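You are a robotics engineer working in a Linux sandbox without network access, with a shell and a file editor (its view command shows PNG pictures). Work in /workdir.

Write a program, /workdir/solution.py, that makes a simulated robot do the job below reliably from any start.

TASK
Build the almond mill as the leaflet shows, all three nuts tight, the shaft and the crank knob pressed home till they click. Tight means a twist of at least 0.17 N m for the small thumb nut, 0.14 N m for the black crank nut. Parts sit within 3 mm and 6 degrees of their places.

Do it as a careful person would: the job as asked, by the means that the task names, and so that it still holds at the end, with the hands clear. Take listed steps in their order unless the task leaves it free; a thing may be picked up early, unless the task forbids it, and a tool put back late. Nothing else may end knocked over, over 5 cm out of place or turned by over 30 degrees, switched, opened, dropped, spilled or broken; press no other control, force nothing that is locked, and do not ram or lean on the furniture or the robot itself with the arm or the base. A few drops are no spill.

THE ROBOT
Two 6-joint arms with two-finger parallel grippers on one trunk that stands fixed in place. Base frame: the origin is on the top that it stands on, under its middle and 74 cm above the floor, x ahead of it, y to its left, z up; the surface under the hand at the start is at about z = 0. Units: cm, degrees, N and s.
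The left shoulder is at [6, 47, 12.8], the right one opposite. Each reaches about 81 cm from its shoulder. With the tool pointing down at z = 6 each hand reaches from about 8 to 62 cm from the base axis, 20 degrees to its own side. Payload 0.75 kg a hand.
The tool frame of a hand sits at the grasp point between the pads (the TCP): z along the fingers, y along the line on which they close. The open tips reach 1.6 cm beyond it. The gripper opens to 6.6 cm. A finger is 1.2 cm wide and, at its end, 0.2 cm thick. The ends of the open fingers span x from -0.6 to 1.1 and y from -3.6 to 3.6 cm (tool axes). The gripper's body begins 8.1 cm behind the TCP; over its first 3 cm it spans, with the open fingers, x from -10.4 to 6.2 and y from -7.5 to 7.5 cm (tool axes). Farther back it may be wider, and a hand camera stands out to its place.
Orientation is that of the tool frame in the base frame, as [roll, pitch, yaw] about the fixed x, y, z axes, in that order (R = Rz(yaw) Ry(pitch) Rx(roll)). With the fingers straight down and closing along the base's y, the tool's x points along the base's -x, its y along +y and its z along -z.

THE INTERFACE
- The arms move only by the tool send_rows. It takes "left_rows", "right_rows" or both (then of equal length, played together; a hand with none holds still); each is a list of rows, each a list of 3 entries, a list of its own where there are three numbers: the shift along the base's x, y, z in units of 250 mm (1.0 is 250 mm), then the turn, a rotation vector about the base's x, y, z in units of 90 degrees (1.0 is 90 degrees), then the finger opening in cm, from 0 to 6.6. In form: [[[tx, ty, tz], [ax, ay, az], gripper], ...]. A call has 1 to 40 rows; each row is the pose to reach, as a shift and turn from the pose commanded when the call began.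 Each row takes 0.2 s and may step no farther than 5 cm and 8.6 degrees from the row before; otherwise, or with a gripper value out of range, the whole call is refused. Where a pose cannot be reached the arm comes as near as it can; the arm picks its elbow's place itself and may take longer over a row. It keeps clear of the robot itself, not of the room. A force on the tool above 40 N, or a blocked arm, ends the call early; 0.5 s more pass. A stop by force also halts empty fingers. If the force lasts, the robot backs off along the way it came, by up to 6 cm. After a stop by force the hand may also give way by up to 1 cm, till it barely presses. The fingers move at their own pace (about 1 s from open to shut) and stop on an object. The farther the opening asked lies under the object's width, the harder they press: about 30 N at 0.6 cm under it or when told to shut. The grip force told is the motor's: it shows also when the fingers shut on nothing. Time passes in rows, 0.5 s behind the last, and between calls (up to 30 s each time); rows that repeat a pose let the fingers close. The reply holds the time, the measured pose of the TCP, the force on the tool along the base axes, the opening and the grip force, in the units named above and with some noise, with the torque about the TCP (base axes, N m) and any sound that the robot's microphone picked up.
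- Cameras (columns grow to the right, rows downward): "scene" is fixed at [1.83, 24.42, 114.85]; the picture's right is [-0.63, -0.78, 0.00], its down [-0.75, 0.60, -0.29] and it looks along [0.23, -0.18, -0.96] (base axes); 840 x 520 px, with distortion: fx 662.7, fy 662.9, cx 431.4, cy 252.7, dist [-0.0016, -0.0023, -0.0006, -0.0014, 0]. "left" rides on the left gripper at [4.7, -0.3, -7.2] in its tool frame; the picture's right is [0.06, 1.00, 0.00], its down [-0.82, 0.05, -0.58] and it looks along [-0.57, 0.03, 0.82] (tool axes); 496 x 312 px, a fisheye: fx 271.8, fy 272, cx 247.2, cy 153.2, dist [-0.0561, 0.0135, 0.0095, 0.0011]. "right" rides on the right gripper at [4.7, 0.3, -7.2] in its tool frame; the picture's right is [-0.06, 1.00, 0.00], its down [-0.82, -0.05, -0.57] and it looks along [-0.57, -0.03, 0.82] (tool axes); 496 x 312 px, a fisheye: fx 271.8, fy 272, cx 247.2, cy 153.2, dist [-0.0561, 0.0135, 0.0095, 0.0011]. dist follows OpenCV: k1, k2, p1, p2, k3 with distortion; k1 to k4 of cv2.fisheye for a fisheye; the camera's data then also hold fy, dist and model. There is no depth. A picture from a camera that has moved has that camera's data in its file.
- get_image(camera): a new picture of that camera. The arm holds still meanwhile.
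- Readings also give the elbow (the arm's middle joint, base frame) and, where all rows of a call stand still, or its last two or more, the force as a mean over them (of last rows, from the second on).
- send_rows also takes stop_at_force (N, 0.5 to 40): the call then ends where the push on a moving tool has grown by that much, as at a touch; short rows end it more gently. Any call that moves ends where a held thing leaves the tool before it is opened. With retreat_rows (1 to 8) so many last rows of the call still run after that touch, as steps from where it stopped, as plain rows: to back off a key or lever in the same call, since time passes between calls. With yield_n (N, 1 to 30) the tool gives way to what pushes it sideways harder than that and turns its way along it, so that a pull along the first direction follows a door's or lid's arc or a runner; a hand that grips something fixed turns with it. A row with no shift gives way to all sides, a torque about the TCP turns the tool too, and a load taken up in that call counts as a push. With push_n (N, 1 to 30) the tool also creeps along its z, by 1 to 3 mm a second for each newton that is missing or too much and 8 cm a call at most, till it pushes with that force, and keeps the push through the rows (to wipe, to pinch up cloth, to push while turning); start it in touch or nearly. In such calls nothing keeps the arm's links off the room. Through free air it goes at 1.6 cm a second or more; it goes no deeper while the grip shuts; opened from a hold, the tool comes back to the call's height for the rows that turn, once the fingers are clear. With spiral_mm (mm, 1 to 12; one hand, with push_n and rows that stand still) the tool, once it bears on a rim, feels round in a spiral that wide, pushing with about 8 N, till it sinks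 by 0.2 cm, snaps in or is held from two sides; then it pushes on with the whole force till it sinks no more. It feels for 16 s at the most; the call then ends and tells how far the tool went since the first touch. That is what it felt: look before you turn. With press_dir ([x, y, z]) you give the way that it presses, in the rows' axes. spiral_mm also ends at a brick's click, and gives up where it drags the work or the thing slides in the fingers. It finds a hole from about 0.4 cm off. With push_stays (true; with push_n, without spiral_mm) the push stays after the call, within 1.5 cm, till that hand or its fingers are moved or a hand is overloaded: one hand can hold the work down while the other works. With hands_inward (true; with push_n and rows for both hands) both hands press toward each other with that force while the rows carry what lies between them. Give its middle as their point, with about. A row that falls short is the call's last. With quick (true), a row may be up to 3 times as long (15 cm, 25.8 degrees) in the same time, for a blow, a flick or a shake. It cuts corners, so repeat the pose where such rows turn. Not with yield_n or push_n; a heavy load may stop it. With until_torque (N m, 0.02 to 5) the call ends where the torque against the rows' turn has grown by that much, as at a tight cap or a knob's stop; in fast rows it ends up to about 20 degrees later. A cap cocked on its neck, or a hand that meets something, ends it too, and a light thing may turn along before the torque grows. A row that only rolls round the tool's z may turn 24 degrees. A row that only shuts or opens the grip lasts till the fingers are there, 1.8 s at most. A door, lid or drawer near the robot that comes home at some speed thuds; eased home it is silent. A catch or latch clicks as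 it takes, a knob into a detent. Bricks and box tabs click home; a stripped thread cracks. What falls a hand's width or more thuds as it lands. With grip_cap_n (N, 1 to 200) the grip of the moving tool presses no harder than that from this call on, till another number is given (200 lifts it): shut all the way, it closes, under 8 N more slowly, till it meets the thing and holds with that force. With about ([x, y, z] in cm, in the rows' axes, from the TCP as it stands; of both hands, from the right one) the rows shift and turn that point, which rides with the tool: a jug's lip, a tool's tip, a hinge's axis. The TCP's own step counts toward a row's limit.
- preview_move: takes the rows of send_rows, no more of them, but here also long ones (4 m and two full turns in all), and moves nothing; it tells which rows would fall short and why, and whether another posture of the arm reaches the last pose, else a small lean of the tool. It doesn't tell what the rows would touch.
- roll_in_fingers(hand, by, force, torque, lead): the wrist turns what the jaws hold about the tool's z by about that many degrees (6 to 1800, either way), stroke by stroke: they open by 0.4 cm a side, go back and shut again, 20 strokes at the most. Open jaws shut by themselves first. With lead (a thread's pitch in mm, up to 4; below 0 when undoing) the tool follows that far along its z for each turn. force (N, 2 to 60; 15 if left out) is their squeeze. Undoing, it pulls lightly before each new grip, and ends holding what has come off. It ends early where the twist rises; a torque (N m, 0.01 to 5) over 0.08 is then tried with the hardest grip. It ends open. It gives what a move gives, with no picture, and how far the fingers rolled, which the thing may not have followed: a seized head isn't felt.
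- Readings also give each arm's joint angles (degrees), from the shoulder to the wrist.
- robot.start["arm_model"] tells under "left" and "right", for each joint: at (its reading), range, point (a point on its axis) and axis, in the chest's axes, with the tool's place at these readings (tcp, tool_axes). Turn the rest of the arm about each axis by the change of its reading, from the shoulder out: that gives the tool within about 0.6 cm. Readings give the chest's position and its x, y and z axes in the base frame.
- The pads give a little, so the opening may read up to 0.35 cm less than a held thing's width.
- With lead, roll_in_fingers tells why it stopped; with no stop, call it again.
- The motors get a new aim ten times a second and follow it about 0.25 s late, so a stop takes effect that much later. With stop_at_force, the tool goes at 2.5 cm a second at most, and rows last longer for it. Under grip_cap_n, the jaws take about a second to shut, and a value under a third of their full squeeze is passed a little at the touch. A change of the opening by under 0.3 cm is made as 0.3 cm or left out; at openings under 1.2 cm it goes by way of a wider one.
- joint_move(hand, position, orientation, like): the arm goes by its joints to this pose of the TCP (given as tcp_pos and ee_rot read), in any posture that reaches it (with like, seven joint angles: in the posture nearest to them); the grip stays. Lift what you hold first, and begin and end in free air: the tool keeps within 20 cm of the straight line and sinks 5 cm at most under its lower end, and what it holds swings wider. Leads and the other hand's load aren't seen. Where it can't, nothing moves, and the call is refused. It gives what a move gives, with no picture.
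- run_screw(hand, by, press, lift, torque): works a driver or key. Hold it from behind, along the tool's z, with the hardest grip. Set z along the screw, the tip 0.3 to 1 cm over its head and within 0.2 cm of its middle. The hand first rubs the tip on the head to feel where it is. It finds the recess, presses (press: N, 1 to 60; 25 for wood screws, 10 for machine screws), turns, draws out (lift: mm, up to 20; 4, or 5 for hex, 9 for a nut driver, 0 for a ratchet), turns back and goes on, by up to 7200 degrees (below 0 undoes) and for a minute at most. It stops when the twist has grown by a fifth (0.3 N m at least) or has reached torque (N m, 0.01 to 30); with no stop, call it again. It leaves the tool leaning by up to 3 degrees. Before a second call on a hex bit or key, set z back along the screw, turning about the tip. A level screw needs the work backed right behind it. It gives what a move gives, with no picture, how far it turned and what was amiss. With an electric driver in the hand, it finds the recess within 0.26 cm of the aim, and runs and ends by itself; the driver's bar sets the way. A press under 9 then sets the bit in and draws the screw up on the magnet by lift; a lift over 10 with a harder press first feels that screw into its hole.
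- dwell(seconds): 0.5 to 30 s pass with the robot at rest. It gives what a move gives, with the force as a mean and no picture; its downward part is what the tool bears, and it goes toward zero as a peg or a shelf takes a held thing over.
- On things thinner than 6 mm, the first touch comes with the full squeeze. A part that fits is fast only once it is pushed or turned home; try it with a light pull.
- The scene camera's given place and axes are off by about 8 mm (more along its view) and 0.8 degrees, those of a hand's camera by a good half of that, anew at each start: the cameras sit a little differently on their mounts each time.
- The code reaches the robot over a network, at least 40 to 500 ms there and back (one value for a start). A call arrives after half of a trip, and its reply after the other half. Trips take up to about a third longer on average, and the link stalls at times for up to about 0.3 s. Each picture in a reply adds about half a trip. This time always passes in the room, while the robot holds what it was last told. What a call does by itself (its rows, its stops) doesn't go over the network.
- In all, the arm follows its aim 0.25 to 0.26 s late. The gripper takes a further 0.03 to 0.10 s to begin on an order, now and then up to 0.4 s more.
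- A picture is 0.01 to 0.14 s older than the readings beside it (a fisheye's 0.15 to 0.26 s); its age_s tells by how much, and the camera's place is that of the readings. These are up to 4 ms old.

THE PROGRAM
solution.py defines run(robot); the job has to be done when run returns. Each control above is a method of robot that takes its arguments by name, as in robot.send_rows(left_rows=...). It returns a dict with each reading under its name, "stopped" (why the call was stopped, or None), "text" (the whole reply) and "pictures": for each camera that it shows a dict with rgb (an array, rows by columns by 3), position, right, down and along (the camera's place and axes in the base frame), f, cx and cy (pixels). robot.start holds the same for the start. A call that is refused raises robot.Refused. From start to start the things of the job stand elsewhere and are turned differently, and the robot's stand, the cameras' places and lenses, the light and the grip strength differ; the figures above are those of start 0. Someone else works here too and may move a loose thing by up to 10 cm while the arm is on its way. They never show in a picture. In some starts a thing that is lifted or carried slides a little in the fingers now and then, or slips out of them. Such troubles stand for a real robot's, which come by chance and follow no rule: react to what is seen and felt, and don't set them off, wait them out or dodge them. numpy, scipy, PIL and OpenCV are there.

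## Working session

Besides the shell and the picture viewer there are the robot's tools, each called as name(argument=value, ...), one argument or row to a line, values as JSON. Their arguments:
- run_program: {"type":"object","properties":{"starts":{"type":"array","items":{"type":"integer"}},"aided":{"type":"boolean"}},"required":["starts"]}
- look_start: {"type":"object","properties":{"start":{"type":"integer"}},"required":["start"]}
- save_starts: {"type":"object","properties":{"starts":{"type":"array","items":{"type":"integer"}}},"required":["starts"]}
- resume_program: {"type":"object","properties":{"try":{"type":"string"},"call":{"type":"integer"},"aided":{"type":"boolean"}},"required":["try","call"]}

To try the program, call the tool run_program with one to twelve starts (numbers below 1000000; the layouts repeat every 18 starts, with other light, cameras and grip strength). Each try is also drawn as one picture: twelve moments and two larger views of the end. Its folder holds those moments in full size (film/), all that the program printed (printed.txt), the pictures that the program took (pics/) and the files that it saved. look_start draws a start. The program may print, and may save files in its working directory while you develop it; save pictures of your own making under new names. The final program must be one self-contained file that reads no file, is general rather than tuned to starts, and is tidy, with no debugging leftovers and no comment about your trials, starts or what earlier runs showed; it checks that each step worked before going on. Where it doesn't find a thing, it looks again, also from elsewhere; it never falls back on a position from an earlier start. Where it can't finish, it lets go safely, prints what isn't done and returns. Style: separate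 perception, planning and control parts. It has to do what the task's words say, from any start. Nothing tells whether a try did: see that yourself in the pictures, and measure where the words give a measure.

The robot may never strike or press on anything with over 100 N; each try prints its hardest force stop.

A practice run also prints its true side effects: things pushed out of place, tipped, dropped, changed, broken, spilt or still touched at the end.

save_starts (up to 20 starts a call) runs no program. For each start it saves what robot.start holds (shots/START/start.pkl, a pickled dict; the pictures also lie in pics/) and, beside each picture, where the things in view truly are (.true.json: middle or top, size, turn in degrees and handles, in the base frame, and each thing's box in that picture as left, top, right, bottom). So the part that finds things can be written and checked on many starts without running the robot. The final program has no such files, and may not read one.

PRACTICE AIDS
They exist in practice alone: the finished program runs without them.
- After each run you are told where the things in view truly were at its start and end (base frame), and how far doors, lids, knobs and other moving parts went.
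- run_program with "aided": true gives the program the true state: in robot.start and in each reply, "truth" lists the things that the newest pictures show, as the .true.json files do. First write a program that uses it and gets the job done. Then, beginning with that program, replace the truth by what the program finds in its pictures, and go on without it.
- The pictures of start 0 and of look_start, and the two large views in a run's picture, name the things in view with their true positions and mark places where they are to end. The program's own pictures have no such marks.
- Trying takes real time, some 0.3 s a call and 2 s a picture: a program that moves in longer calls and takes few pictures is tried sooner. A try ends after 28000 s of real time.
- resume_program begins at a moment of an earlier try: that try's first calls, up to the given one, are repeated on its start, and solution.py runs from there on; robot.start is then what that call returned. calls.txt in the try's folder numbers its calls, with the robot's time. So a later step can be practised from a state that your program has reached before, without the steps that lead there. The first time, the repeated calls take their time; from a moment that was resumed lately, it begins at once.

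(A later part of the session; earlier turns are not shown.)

run_program(
  starts=[1,2,19,21,38,40],
  aided=true,
)

```text
start 1: the program crashed; ended at 571 s after 389 calls; force stops 0; side effects: none; picture: runs/026_start1/film.png
truly, at the start (base frame, cm): mill base middle [27.8, 12.8, 4.5], turned -75.0 degrees; side panel middle [40.6, 26.5, 2.9], turned -90.0 degrees; side panel middle [44.6, 26.5, 2.9], turned -90.0 degrees; side panel middle [48.6, 26.5, 2.9], turned -90.0 degrees; meal drawer middle [24.4, 35.3, 2.4], turned 2.0 degrees; green deck plate middle [45.1, 49.9, 1.1], turned -162.0 degrees; cone burr middle [11.3, 8.7, 1.1], turned -105.0 degrees; ring burr middle [20.5, -3.9, 1.1], turned -61.0 degrees; feed worm middle [31.2, -16.0, 1.1], turned -91.0 degrees; copper hopper middle [54.1, -21.6, 2.4], turned 99.0 degrees; black bridge middle [39.8, -8.1, 0.7], turned 112.0 degrees; brass bush middle [47.4, 11.1, 0.8], turned 48.0 degrees; mill crank middle [24.0, -15.9, 1.1], turned -75.0 degrees; copper spacer middle [42.0, 13.3, 0.4], turned -62.0 degrees; small thumb nut middle [33.6, 27.7, 0.8], turned 126.0 degrees; small thumb nut middle [7.9, 15.0, 0.8], turned 90.0 degrees
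truly, at the end (base frame, cm): mill base middle [27.6, 13.1, 4.5], turned -74.0 degrees; side panel middle [29.2, 8.1, 4.1], turned 16.0 degrees; meal drawer middle [26.2, 12.6, 4.0], turned -73.0 degrees; green deck plate middle [27.6, 13.0, 7.7], turned 106.0 degrees; cone burr middle [11.3, 8.7, 1.1], turned -105.0 degrees; ring burr middle [20.5, -3.9, 1.1], turned -61.0 degrees; feed worm middle [31.2, -16.0, 1.1], turned -91.0 degrees; copper hopper middle [54.1, -21.6, 2.4], turned 99.0 degrees; black bridge middle [39.8, -8.1, 0.7], turned 112.0 degrees; brass bush middle [47.4, 11.1, 0.8], turned 48.0 degrees; mill crank middle [24.0, -15.9, 1.1], turned -75.0 degrees; copper spacer middle [42.0, 13.3, 0.4], turned -62.0 degrees; small thumb nut middle [33.6, 27.7, 0.8], turned 126.0 degrees; small thumb nut middle [34.5, 9.4, 8.3], turned 109.0 degrees; mill shaft middle [47.6, -3.5, 6.1], turned -90.0 degrees; black crank nut middle [13.2, 22.3, 0.8], turned 16.0 degrees
gle in
    ~~~~~~~~~^^^^^^^^^^^^^^^^^^^^^^^^^^^^^^^^^^^^
                      np.linspace(aim[5], twist_angle, count + 1)[1:]], touching=True, **options)
                      ^^^^^^^^^^^^^^^^^^^^^^^^^^^^^^^^^^^^^^^^^^^^^^^^^^^^^^^^^^^^^^^^^^^^^^^^^^^
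  File "solution.py", line 1514, in play
    self._send([self._order_for(aim) for aim in aims], **options)
    ~~~~~~~~~~^^^^^^^^^^^^^^^^^^^^^^^^^^^^^^^^^^^^^^^^^^^^^^^^^^^
  File "solution.py", line 1509, in _send
    raise Setback(f"the {self.hand} arm was stopped: {reply['stopped']}")
<run_path>.Setback: the left arm was stopped: stopped in row 1 (left hand): the held thing left the tool; the commanded pose is now the measured one

During handling of the above exception, another exception occurred:

Traceback (most recent call last):
  File "solution.py", line 2073, in run
    resume(builder) or builder.build()
                       ~~~~~~~~~~~~~^^
  File "solution.py", line 1856, in build
    self.go_on()
    ~~~~~~~~~~^^
  File "solution.py", line 1861, in go_on
    self.take(step)
    ~~~~~~~~~^^^^^^
  File "solution.py", line 2146, in _t
    self.let_go()
    ~~~~~~~~~~~^^
  File "solution.py", line 1893, in let_go
    self.set_down(self.hold, spot)
    ~~~~~~~~~~~~~^^^^^^^^^^^^^^^^^
  File "solution.py", line 1984, in set_down
    self.hands.travel(arm.hand, raised(tool, 3), hold)
    ~~~~~~~~~~~~~~~~~^^^^^^^^^^^^^^^^^^^^^^^^^^^^^^^^^
  File "solution.py", line 1625, in travel
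    arm.follow(self.planner.route(hand, arm.tool, end, arm.opening, load, [hold.thing]),
    ~~~~~~~~~~^^^^^^^^^^^^^^^^^^^^^^^^^^^^^^^^^^^^^^^^^^^^^^^^^^^^^^^^^^^^^^^^^^^^^^^^^^
  File "solution.py", line 1551, in follow
    self.play(aims + aims[-1:] * rest, **options)
    ~~~~~~~~~^^^^^^^^^^^^^^^^^^^^^^^^^^^^^^^^^^^^
  File "solution.py", line 1514, in play
    self._send([self._order_for(aim) for aim in aims], **options)
    ~~~~~~~~~~^^^^^^^^^^^^^^^^^^^^^^^^^^^^^^^^^^^^^^^^^^^^^^^^^^^
  File "solution.py", line 1509, in _send
    raise Setback(f"the {self.hand} arm was stopped: {reply['stopped']}")
<run_path>.Setback: the left arm was stopped: stopped in row 1 (left hand): the held thing left the tool; the commanded pose is now the measured one

start 2: the program crashed; ended at 526 s after 307 calls; force stops 0; side effects: none; picture: runs/026_start2/film.png
truly, at the start (base frame, cm): mill base middle [34.6, 10.0, 4.5], turned -90.0 degrees; side panel middle [40.6, 26.5, 2.9], turned -90.0 degrees; side panel middle [44.6, 26.5, 2.9], turned -90.0 degrees; side panel middle [48.6, 26.5, 2.9], turned -90.0 degrees; meal drawer middle [17.4, 17.6, 2.4], turned -96.0 degrees; green deck plate middle [30.9, 42.5, 1.1], turned 41.0 degrees; cone burr middle [62.0, -15.7, 1.1], turned -97.0 degrees; ring burr middle [35.7, -13.4, 1.1], turned -131.0 degrees; feed worm middle [29.8, 28.2, 1.1], turned 140.0 degrees; copper hopper middle [45.5, -16.4, 2.4], turned -90.0 degrees; black bridge middle [23.9, -7.5, 0.7], turned 97.0 degrees; brass bush middle [39.8, -4.4, 0.8], turned -18.0 degrees; mill crank middle [14.8, -19.8, 1.1], turned 49.0 degrees; copper spacer middle [9.9, 8.4, 0.4], turned 90.0 degrees; small thumb nut middle [47.1, 10.3,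 0.8], turned 16.0 degrees; small thumb nut middle [47.5, 37.6, 0.8], turned -22.0 degrees
truly, at the end (base frame, cm): mill base middle [34.6, 10.0, 4.5], turned -90.0 degrees; side panel middle [40.0, 9.9, 4.1], turned -90.0 degrees; side panel middle [34.6, 4.6, 4.1], turned 0.0 degrees; side panel middle [34.6, 15.3, 4.1], turned 0.0 degrees; meal drawer middle [33.1, 9.8, 4.0], turned -90.0 degrees; green deck plate middle [30.6, 42.5, 1.1], turned 40.0 degrees; cone burr middle [62.0, -15.7, 1.1], turned -97.0 degrees; ring burr middle [35.7, -13.4, 1.1], turned -131.0 degrees; feed worm middle [29.8, 28.2, 1.1], turned 140.0 degrees; copper hopper middle [45.5, -16.4, 2.4], turned -90.0 degrees; black bridge middle [23.9, -7.5, 0.7], turned 97.0 degrees; brass bush middle [39.8, -4.4, 0.8], turned -18.0 degrees; mill crank middle [14.8, -19.8, 1.1], turned 49.0 degrees; copper spacer middle [9.9, 8.4, 0.4], turned 90.0 degrees; small thumb nut middle [47.1, 10.3, 0.8], turned 16.0 degrees; small thumb nut middle [47.5, 37.6, 0.8], turned -22.0 degrees
Traceback (most recent call last):
  File "solution.py", line 2142, in _t
    try: return self.fit(step)
                ~~~~~~~~^^^^^^
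  File "solution.py", line 1911, in fit
    return self.mount(thing, choice, step)
           ~~~~~~~~~~^^^^^^^^^^^^^^^^^^^^^
  File "solution.py", line 2054, in mount
    hold = self.pick(thing, choice)
  File "solution.py", line 1950, in pick
    Plunge(arm, self.hold.pose, thing.pose, 0).go(3.5)
    ~~~~~~~~~~~~~~~~~~~~~~~~~~~~~~~~~~~~~~~~~~~~~^^^^^
  File "solution.py", line 1687, in go
    arm.play([*(aims + swing), aims[-1] - swing], touching=True)
    ~~~~~~~~^^^^^^^^^^^^^^^^^^^^^^^^^^^^^^^^^^^^^^^^^^^^^^^^^^^^
  File "solution.py", line 1514, in play
    self._send([self._order_for(aim) for aim in aims], **options)
    ~~~~~~~~~~^^^^^^^^^^^^^^^^^^^^^^^^^^^^^^^^^^^^^^^^^^^^^^^^^^^
  File "solution.py", line 1509, in _send
    raise Setback(f"the {self.hand} arm was stopped: {reply['stopped']}")
<run_path>.Setback: the left arm was stopped: stopped in row 5 (left hand): the held thing left the tool; the commanded pose is now the measured one

During handling of the above exception, another exception occurred:

Traceback (most recent call last):
  File "solution.py", line 2073, in run
    resume(builder) or builder.build()
                       ~~~~~~~~~~~~~^^
  File "solution.py", line 1856, in build
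    self.go_on()
    ~~~~~~~~~~^^
  File "solution.py", line 1861, in go_on
    self.take(step)
    ~~~~~~~~~^^^^^^
  File "solution.py", line 2146, in _t
    self.let_go()
    ~~~~~~~~~~~^^
  File "solution.py", line 1893, in let_go
    self.set_down(self.hold, spot)
    ~~~~~~~~~~~~~^^^^^^^^^^^^^^^^^
  File "solution.py", line 1985, in set_down
    self.check_hold(hold)
    ~~~~~~~~~~~~~~~^^^^^^
  File "solution.py", line 1968, in check_hold
    self.lose(hold.thing, arm.tool)
    ~~~~~~~~~^^^^^^^^^^^^^^^^^^^^^^
  File "solution.py", line 1918, in lose
    raise Setback(f"the {thing.kind.name} is not where it should be")
<run_path>.Setback: the green deck plate is not where it should be

start 19: the program ran to its end; ended at 294 s after 175 calls; force stops 0; side effects: mill shaft is still touched; picture: runs/026_start19/film.png
truly, at the start (base frame, cm): mill base middle [27.8, 12.8, 4.5], turned -75.0 degrees; side panel middle [40.6, 26.5, 2.9], turned -90.0 degrees; side panel middle [44.6, 26.5, 2.9], turned -90.0 degrees; side panel middle [48.6, 26.5, 2.9], turned -90.0 degrees; meal drawer middle [24.4, 35.3, 2.4], turned 2.0 degrees; green deck plate middle [45.1, 49.9, 1.1], turned -162.0 degrees; cone burr middle [11.3, 8.7, 1.1], turned -105.0 degrees; ring burr middle [20.5, -3.9, 1.1], turned -61.0 degrees; feed worm middle [31.2, -16.0, 1.1], turned -91.0 degrees; copper hopper middle [54.1, -21.6, 2.4], turned 99.0 degrees; black bridge middle [39.8, -8.1, 0.7], turned 112.0 degrees; brass bush middle [47.4, 11.1, 0.8], turned 48.0 degrees; mill crank middle [24.0, -15.9, 1.1], turned -75.0 degrees; copper spacer middle [42.0, 13.3, 0.4], turned -62.0 degrees; small thumb nut middle [33.6, 27.7, 0.8], turned 126.0 degrees;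 mill shaft middle [47.6, -3.5, 6.1], turned -90.0 degrees
truly, at the end (base frame, cm): mill base middle [27.8, 12.8, 4.5], turned -75.0 degrees; side panel middle [40.6, 26.5, 2.9], turned -90.0 degrees; side panel middle [44.6, 26.5, 2.9], turned -90.0 degrees; side panel middle [48.6, 26.5, 2.9], turned -90.0 degrees; meal drawer middle [24.4, 35.3, 2.4], turned 2.0 degrees; green deck plate middle [27.7, 12.9, 7.7], turned 105.0 degrees; cone burr middle [11.3, 8.7, 1.1], turned -105.0 degrees; ring burr middle [20.5, -3.9, 1.1], turned -61.0 degrees; feed worm middle [31.2, -16.0, 1.1], turned -91.0 degrees; copper hopper middle [54.1, -21.6, 2.4], turned 99.0 degrees; black bridge middle [39.8, -8.1, 0.7], turned 112.0 degrees; brass bush middle [47.4, 11.1, 0.8], turned 48.0 degrees; mill crank middle [24.0, -15.9, 1.1], turned -75.0 degrees; copper spacer middle [42.0, 13.3, 0.4], turned -62.0 degrees; small thumb nut middle [7.9, 15.0, 0.8], turned 90.0 degrees; mill shaft middle [27.4, 12.8, 14.3], turned -106.0 degrees
Not done: shaft.

start 21: the program ran to its end; ended at 334 s after 179 calls; force stops 0; side effects: mill shaft is still touched; picture: runs/026_start21/film.png
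truly, at the start (base frame, cm): mill base middle [30.9, 4.2, 4.5], turned -162.0 degrees; side panel middle [35.6, 21.5, 2.9], turned -90.0 degrees; side panel middle [39.6, 21.5, 2.9], turned -90.0 degrees; side panel middle [43.6, 21.5, 2.9], turned -90.0 degrees; meal drawer middle [11.0, 22.2, 2.4], turned -95.0 degrees; green deck plate middle [43.2, 35.1, 1.1], turned -87.0 degrees; cone burr middle [17.4, -0.2, 1.1], turned 30.0 degrees; ring burr middle [10.5, -0.8, 1.1], turned -8.0 degrees; feed worm middle [33.2, -8.8, 1.1], turned 19.0 degrees; copper hopper middle [36.3, -29.9, 2.4], turned -93.0 degrees; black bridge middle [24.3, -31.7, 0.7], turned -111.0 degrees; brass bush middle [8.5, -15.2, 0.8], turned -84.0 degrees; mill crank middle [22.2, -13.5, 1.1], turned -116.0 degrees; copper spacer middle [28.7, -16.1, 0.4], turned 139.0 degrees; small thumb nut middle [4.1, 32.5, 0.8], turned 174.0 degrees; small thumb nut middle [24.6, 21.2, 0.8], turned -159.0 degrees
truly, at the end (base frame, cm): mill base middle [30.9, 4.2, 4.5], turned -162.0 degrees; side panel middle [35.6, 21.5, 2.9], turned -90.0 degrees; side panel middle [39.6, 21.5, 2.9], turned -90.0 degrees; side panel middle [43.6, 21.5, 2.9], turned -90.0 degrees; meal drawer middle [11.0, 22.2, 2.4], turned -95.0 degrees; green deck plate middle [30.9, 4.2, 7.7], turned -162.0 degrees; cone burr middle [17.4, -0.2, 1.1], turned 30.0 degrees; ring burr middle [10.5, -0.8, 1.1], turned -8.0 degrees; feed worm middle [33.2, -8.8, 1.1], turned 19.0 degrees; copper hopper middle [36.3, -29.9, 2.4], turned -93.0 degrees; black bridge middle [24.3, -31.7, 0.7], turned -111.0 degrees; brass bush middle [8.5, -15.2, 0.8], turned -84.0 degrees; mill crank middle [22.2, -13.5, 1.1], turned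 -116.0 degrees; copper spacer middle [28.7, -16.1, 0.4], turned 139.0 degrees; small thumb nut middle [4.1, 32.5, 0.8], turned 174.0 degrees; small thumb nut middle [24.6, 21.2, 0.8], turned -159.0 degrees
Not done: shaft.

start 38: the program ran to its end; ended at 1049 s after 723 calls; force stops 0; side effects: none; picture: runs/026_start38/film.png
truly, at the start (base frame, cm): mill base middle [34.6, 10.0, 4.5], turned -90.0 degrees; side panel middle [40.6, 26.5, 2.9], turned -90.0 degrees; side panel middle [44.6, 26.5, 2.9], turned -90.0 degrees; side panel middle [48.6, 26.5, 2.9], turned -90.0 degrees; meal drawer middle [17.4, 17.6, 2.4], turned -96.0 degrees; green deck plate middle [30.9, 42.5, 1.1], turned 41.0 degrees; cone burr middle [62.0, -15.7, 1.1], turned -97.0 degrees; ring burr middle [35.7, -13.4, 1.1], turned -131.0 degrees; feed worm middle [29.8, 28.2, 1.1], turned 140.0 degrees; copper hopper middle [45.5, -16.3, 2.4], turned -90.0 degrees; black bridge middle [23.9, -7.5, 0.7], turned 97.0 degrees; brass bush middle [39.8, -4.4, 0.8], turned -17.0 degrees; mill crank middle [14.8, -19.8, 1.1], turned 49.0 degrees; copper spacer middle [9.9, 8.4, 0.4], turned 90.0 degrees; small thumb nut middle [47.1, 10.3, 0.8], turned 16.0 degrees; small thumb nut middle [47.5, 37.6, 0.8], turned -22.0 degrees
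truly, at the end (base frame, cm): mill base middle [34.6, 10.0, 4.5], turned -90.0 degrees; side panel middle [40.6, 26.5, 2.9], turned -90.0 degrees; side panel middle [44.6, 26.5, 2.9], turned -90.0 degrees; side panel middle [48.6, 26.5, 2.9], turned -90.0 degrees; meal drawer middle [17.4, 17.6, 2.4], turned -96.0 degrees; green deck plate middle [34.5, 10.0, 7.7], turned -90.0 degrees; cone burr middle [62.0, -15.7, 1.1], turned -97.0 degrees; ring burr middle [35.7, -13.4, 1.1], turned -131.0 degrees; feed worm middle [29.8, 28.2, 1.1], turned 140.0 degrees; copper hopper middle [34.5, 10.1, 11.2], turned -5.0 degrees; black bridge middle [34.6, 10.0, 13.8], turned 90.0 degrees; brass bush middle [34.5, 10.0, 14.5], turned 7.0 degrees; mill crank middle [34.5, 6.6, 16.1], turned -91.0 degrees; copper spacer middle [9.9, 8.4, 0.4], turned 90.0 degrees; small thumb nut middle [47.1, 10.3, 0.8], turned 16.0 degrees; small thumb nut middle [47.5, 37.6, 0.8], turned -22.0 degrees

start 40: the program ran to its end; ended at 241 s after 110 calls; force stops 1, the hardest at 46 N; side effects: none; picture: runs/026_start40/film.png
truly, at the start (base frame, cm): mill base middle [27.8, 5.7, 4.5], turned -88.0 degrees; side panel middle [35.6, 21.5, 2.9], turned -90.0 degrees; side panel middle [39.6, 21.5, 2.9], turned -90.0 degrees; side panel middle [43.6, 21.5, 2.9], turned -90.0 degrees; meal drawer middle [19.3, 23.1, 2.4], turned 87.0 degrees; green deck plate middle [40.7, 36.4, 1.1], turned 6.0 degrees; cone burr middle [40.4, 7.4, 1.1], turned -62.0 degrees; ring burr middle [30.3, 23.0, 1.1], turned 172.0 degrees; feed worm middle [15.6, -5.2, 1.1], turned -17.0 degrees; copper hopper middle [39.4, -19.5, 2.4], turned 31.0 degrees; black bridge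 middle [15.6, -27.2, 0.7], turned -58.0 degrees; brass bush middle [29.4, -6.4, 0.8], turned -63.0 degrees; mill crank middle [3.8, -10.6, 1.1], turned -1.0 degrees; copper spacer middle [18.8, -17.4, 0.4], turned -8.0 degrees; small thumb nut middle [3.5, 14.8, 0.8], turned -130.0 degrees; small thumb nut middle [27.2, 42.0, 0.8], turned -25.0 degrees
truly, at the end (base frame, cm): mill base middle [27.8, 5.7, 4.5], turned -88.0 degrees; side panel middle [35.6, 21.5, 2.9], turned -90.0 degrees; side panel middle [39.6, 21.5, 2.9], turned -90.0 degrees; side panel middle [43.6, 21.5, 2.9], turned -90.0 degrees; meal drawer middle [19.3, 23.1, 2.4], turned 87.0 degrees; green deck plate middle [27.9, 5.6, 7.7], turned -88.0 degrees; cone burr middle [40.4, 7.4, 1.1], turned -62.0 degrees; ring burr middle [30.3, 23.0, 1.1], turned 172.0 degrees; feed worm middle [15.6, -5.2, 1.1], turned -17.0 degrees; copper hopper middle [39.4, -19.5, 2.4], turned 31.0 degrees; black bridge middle [15.6, -27.2, 0.7], turned -58.0 degrees; brass bush middle [29.4, -6.4, 0.8], turned -63.0 degrees; mill crank middle [3.8, -10.6, 1.1], turned -1.0 degrees; copper spacer middle [18.8, -17.4, 0.4], turned -8.0 degrees; small thumb nut middle [3.5, 14.8, 0.8], turned -130.0 degrees; small thumb nut middle [27.2, 42.0, 0.8], turned -25.0 degrees
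Not done: skip.
```

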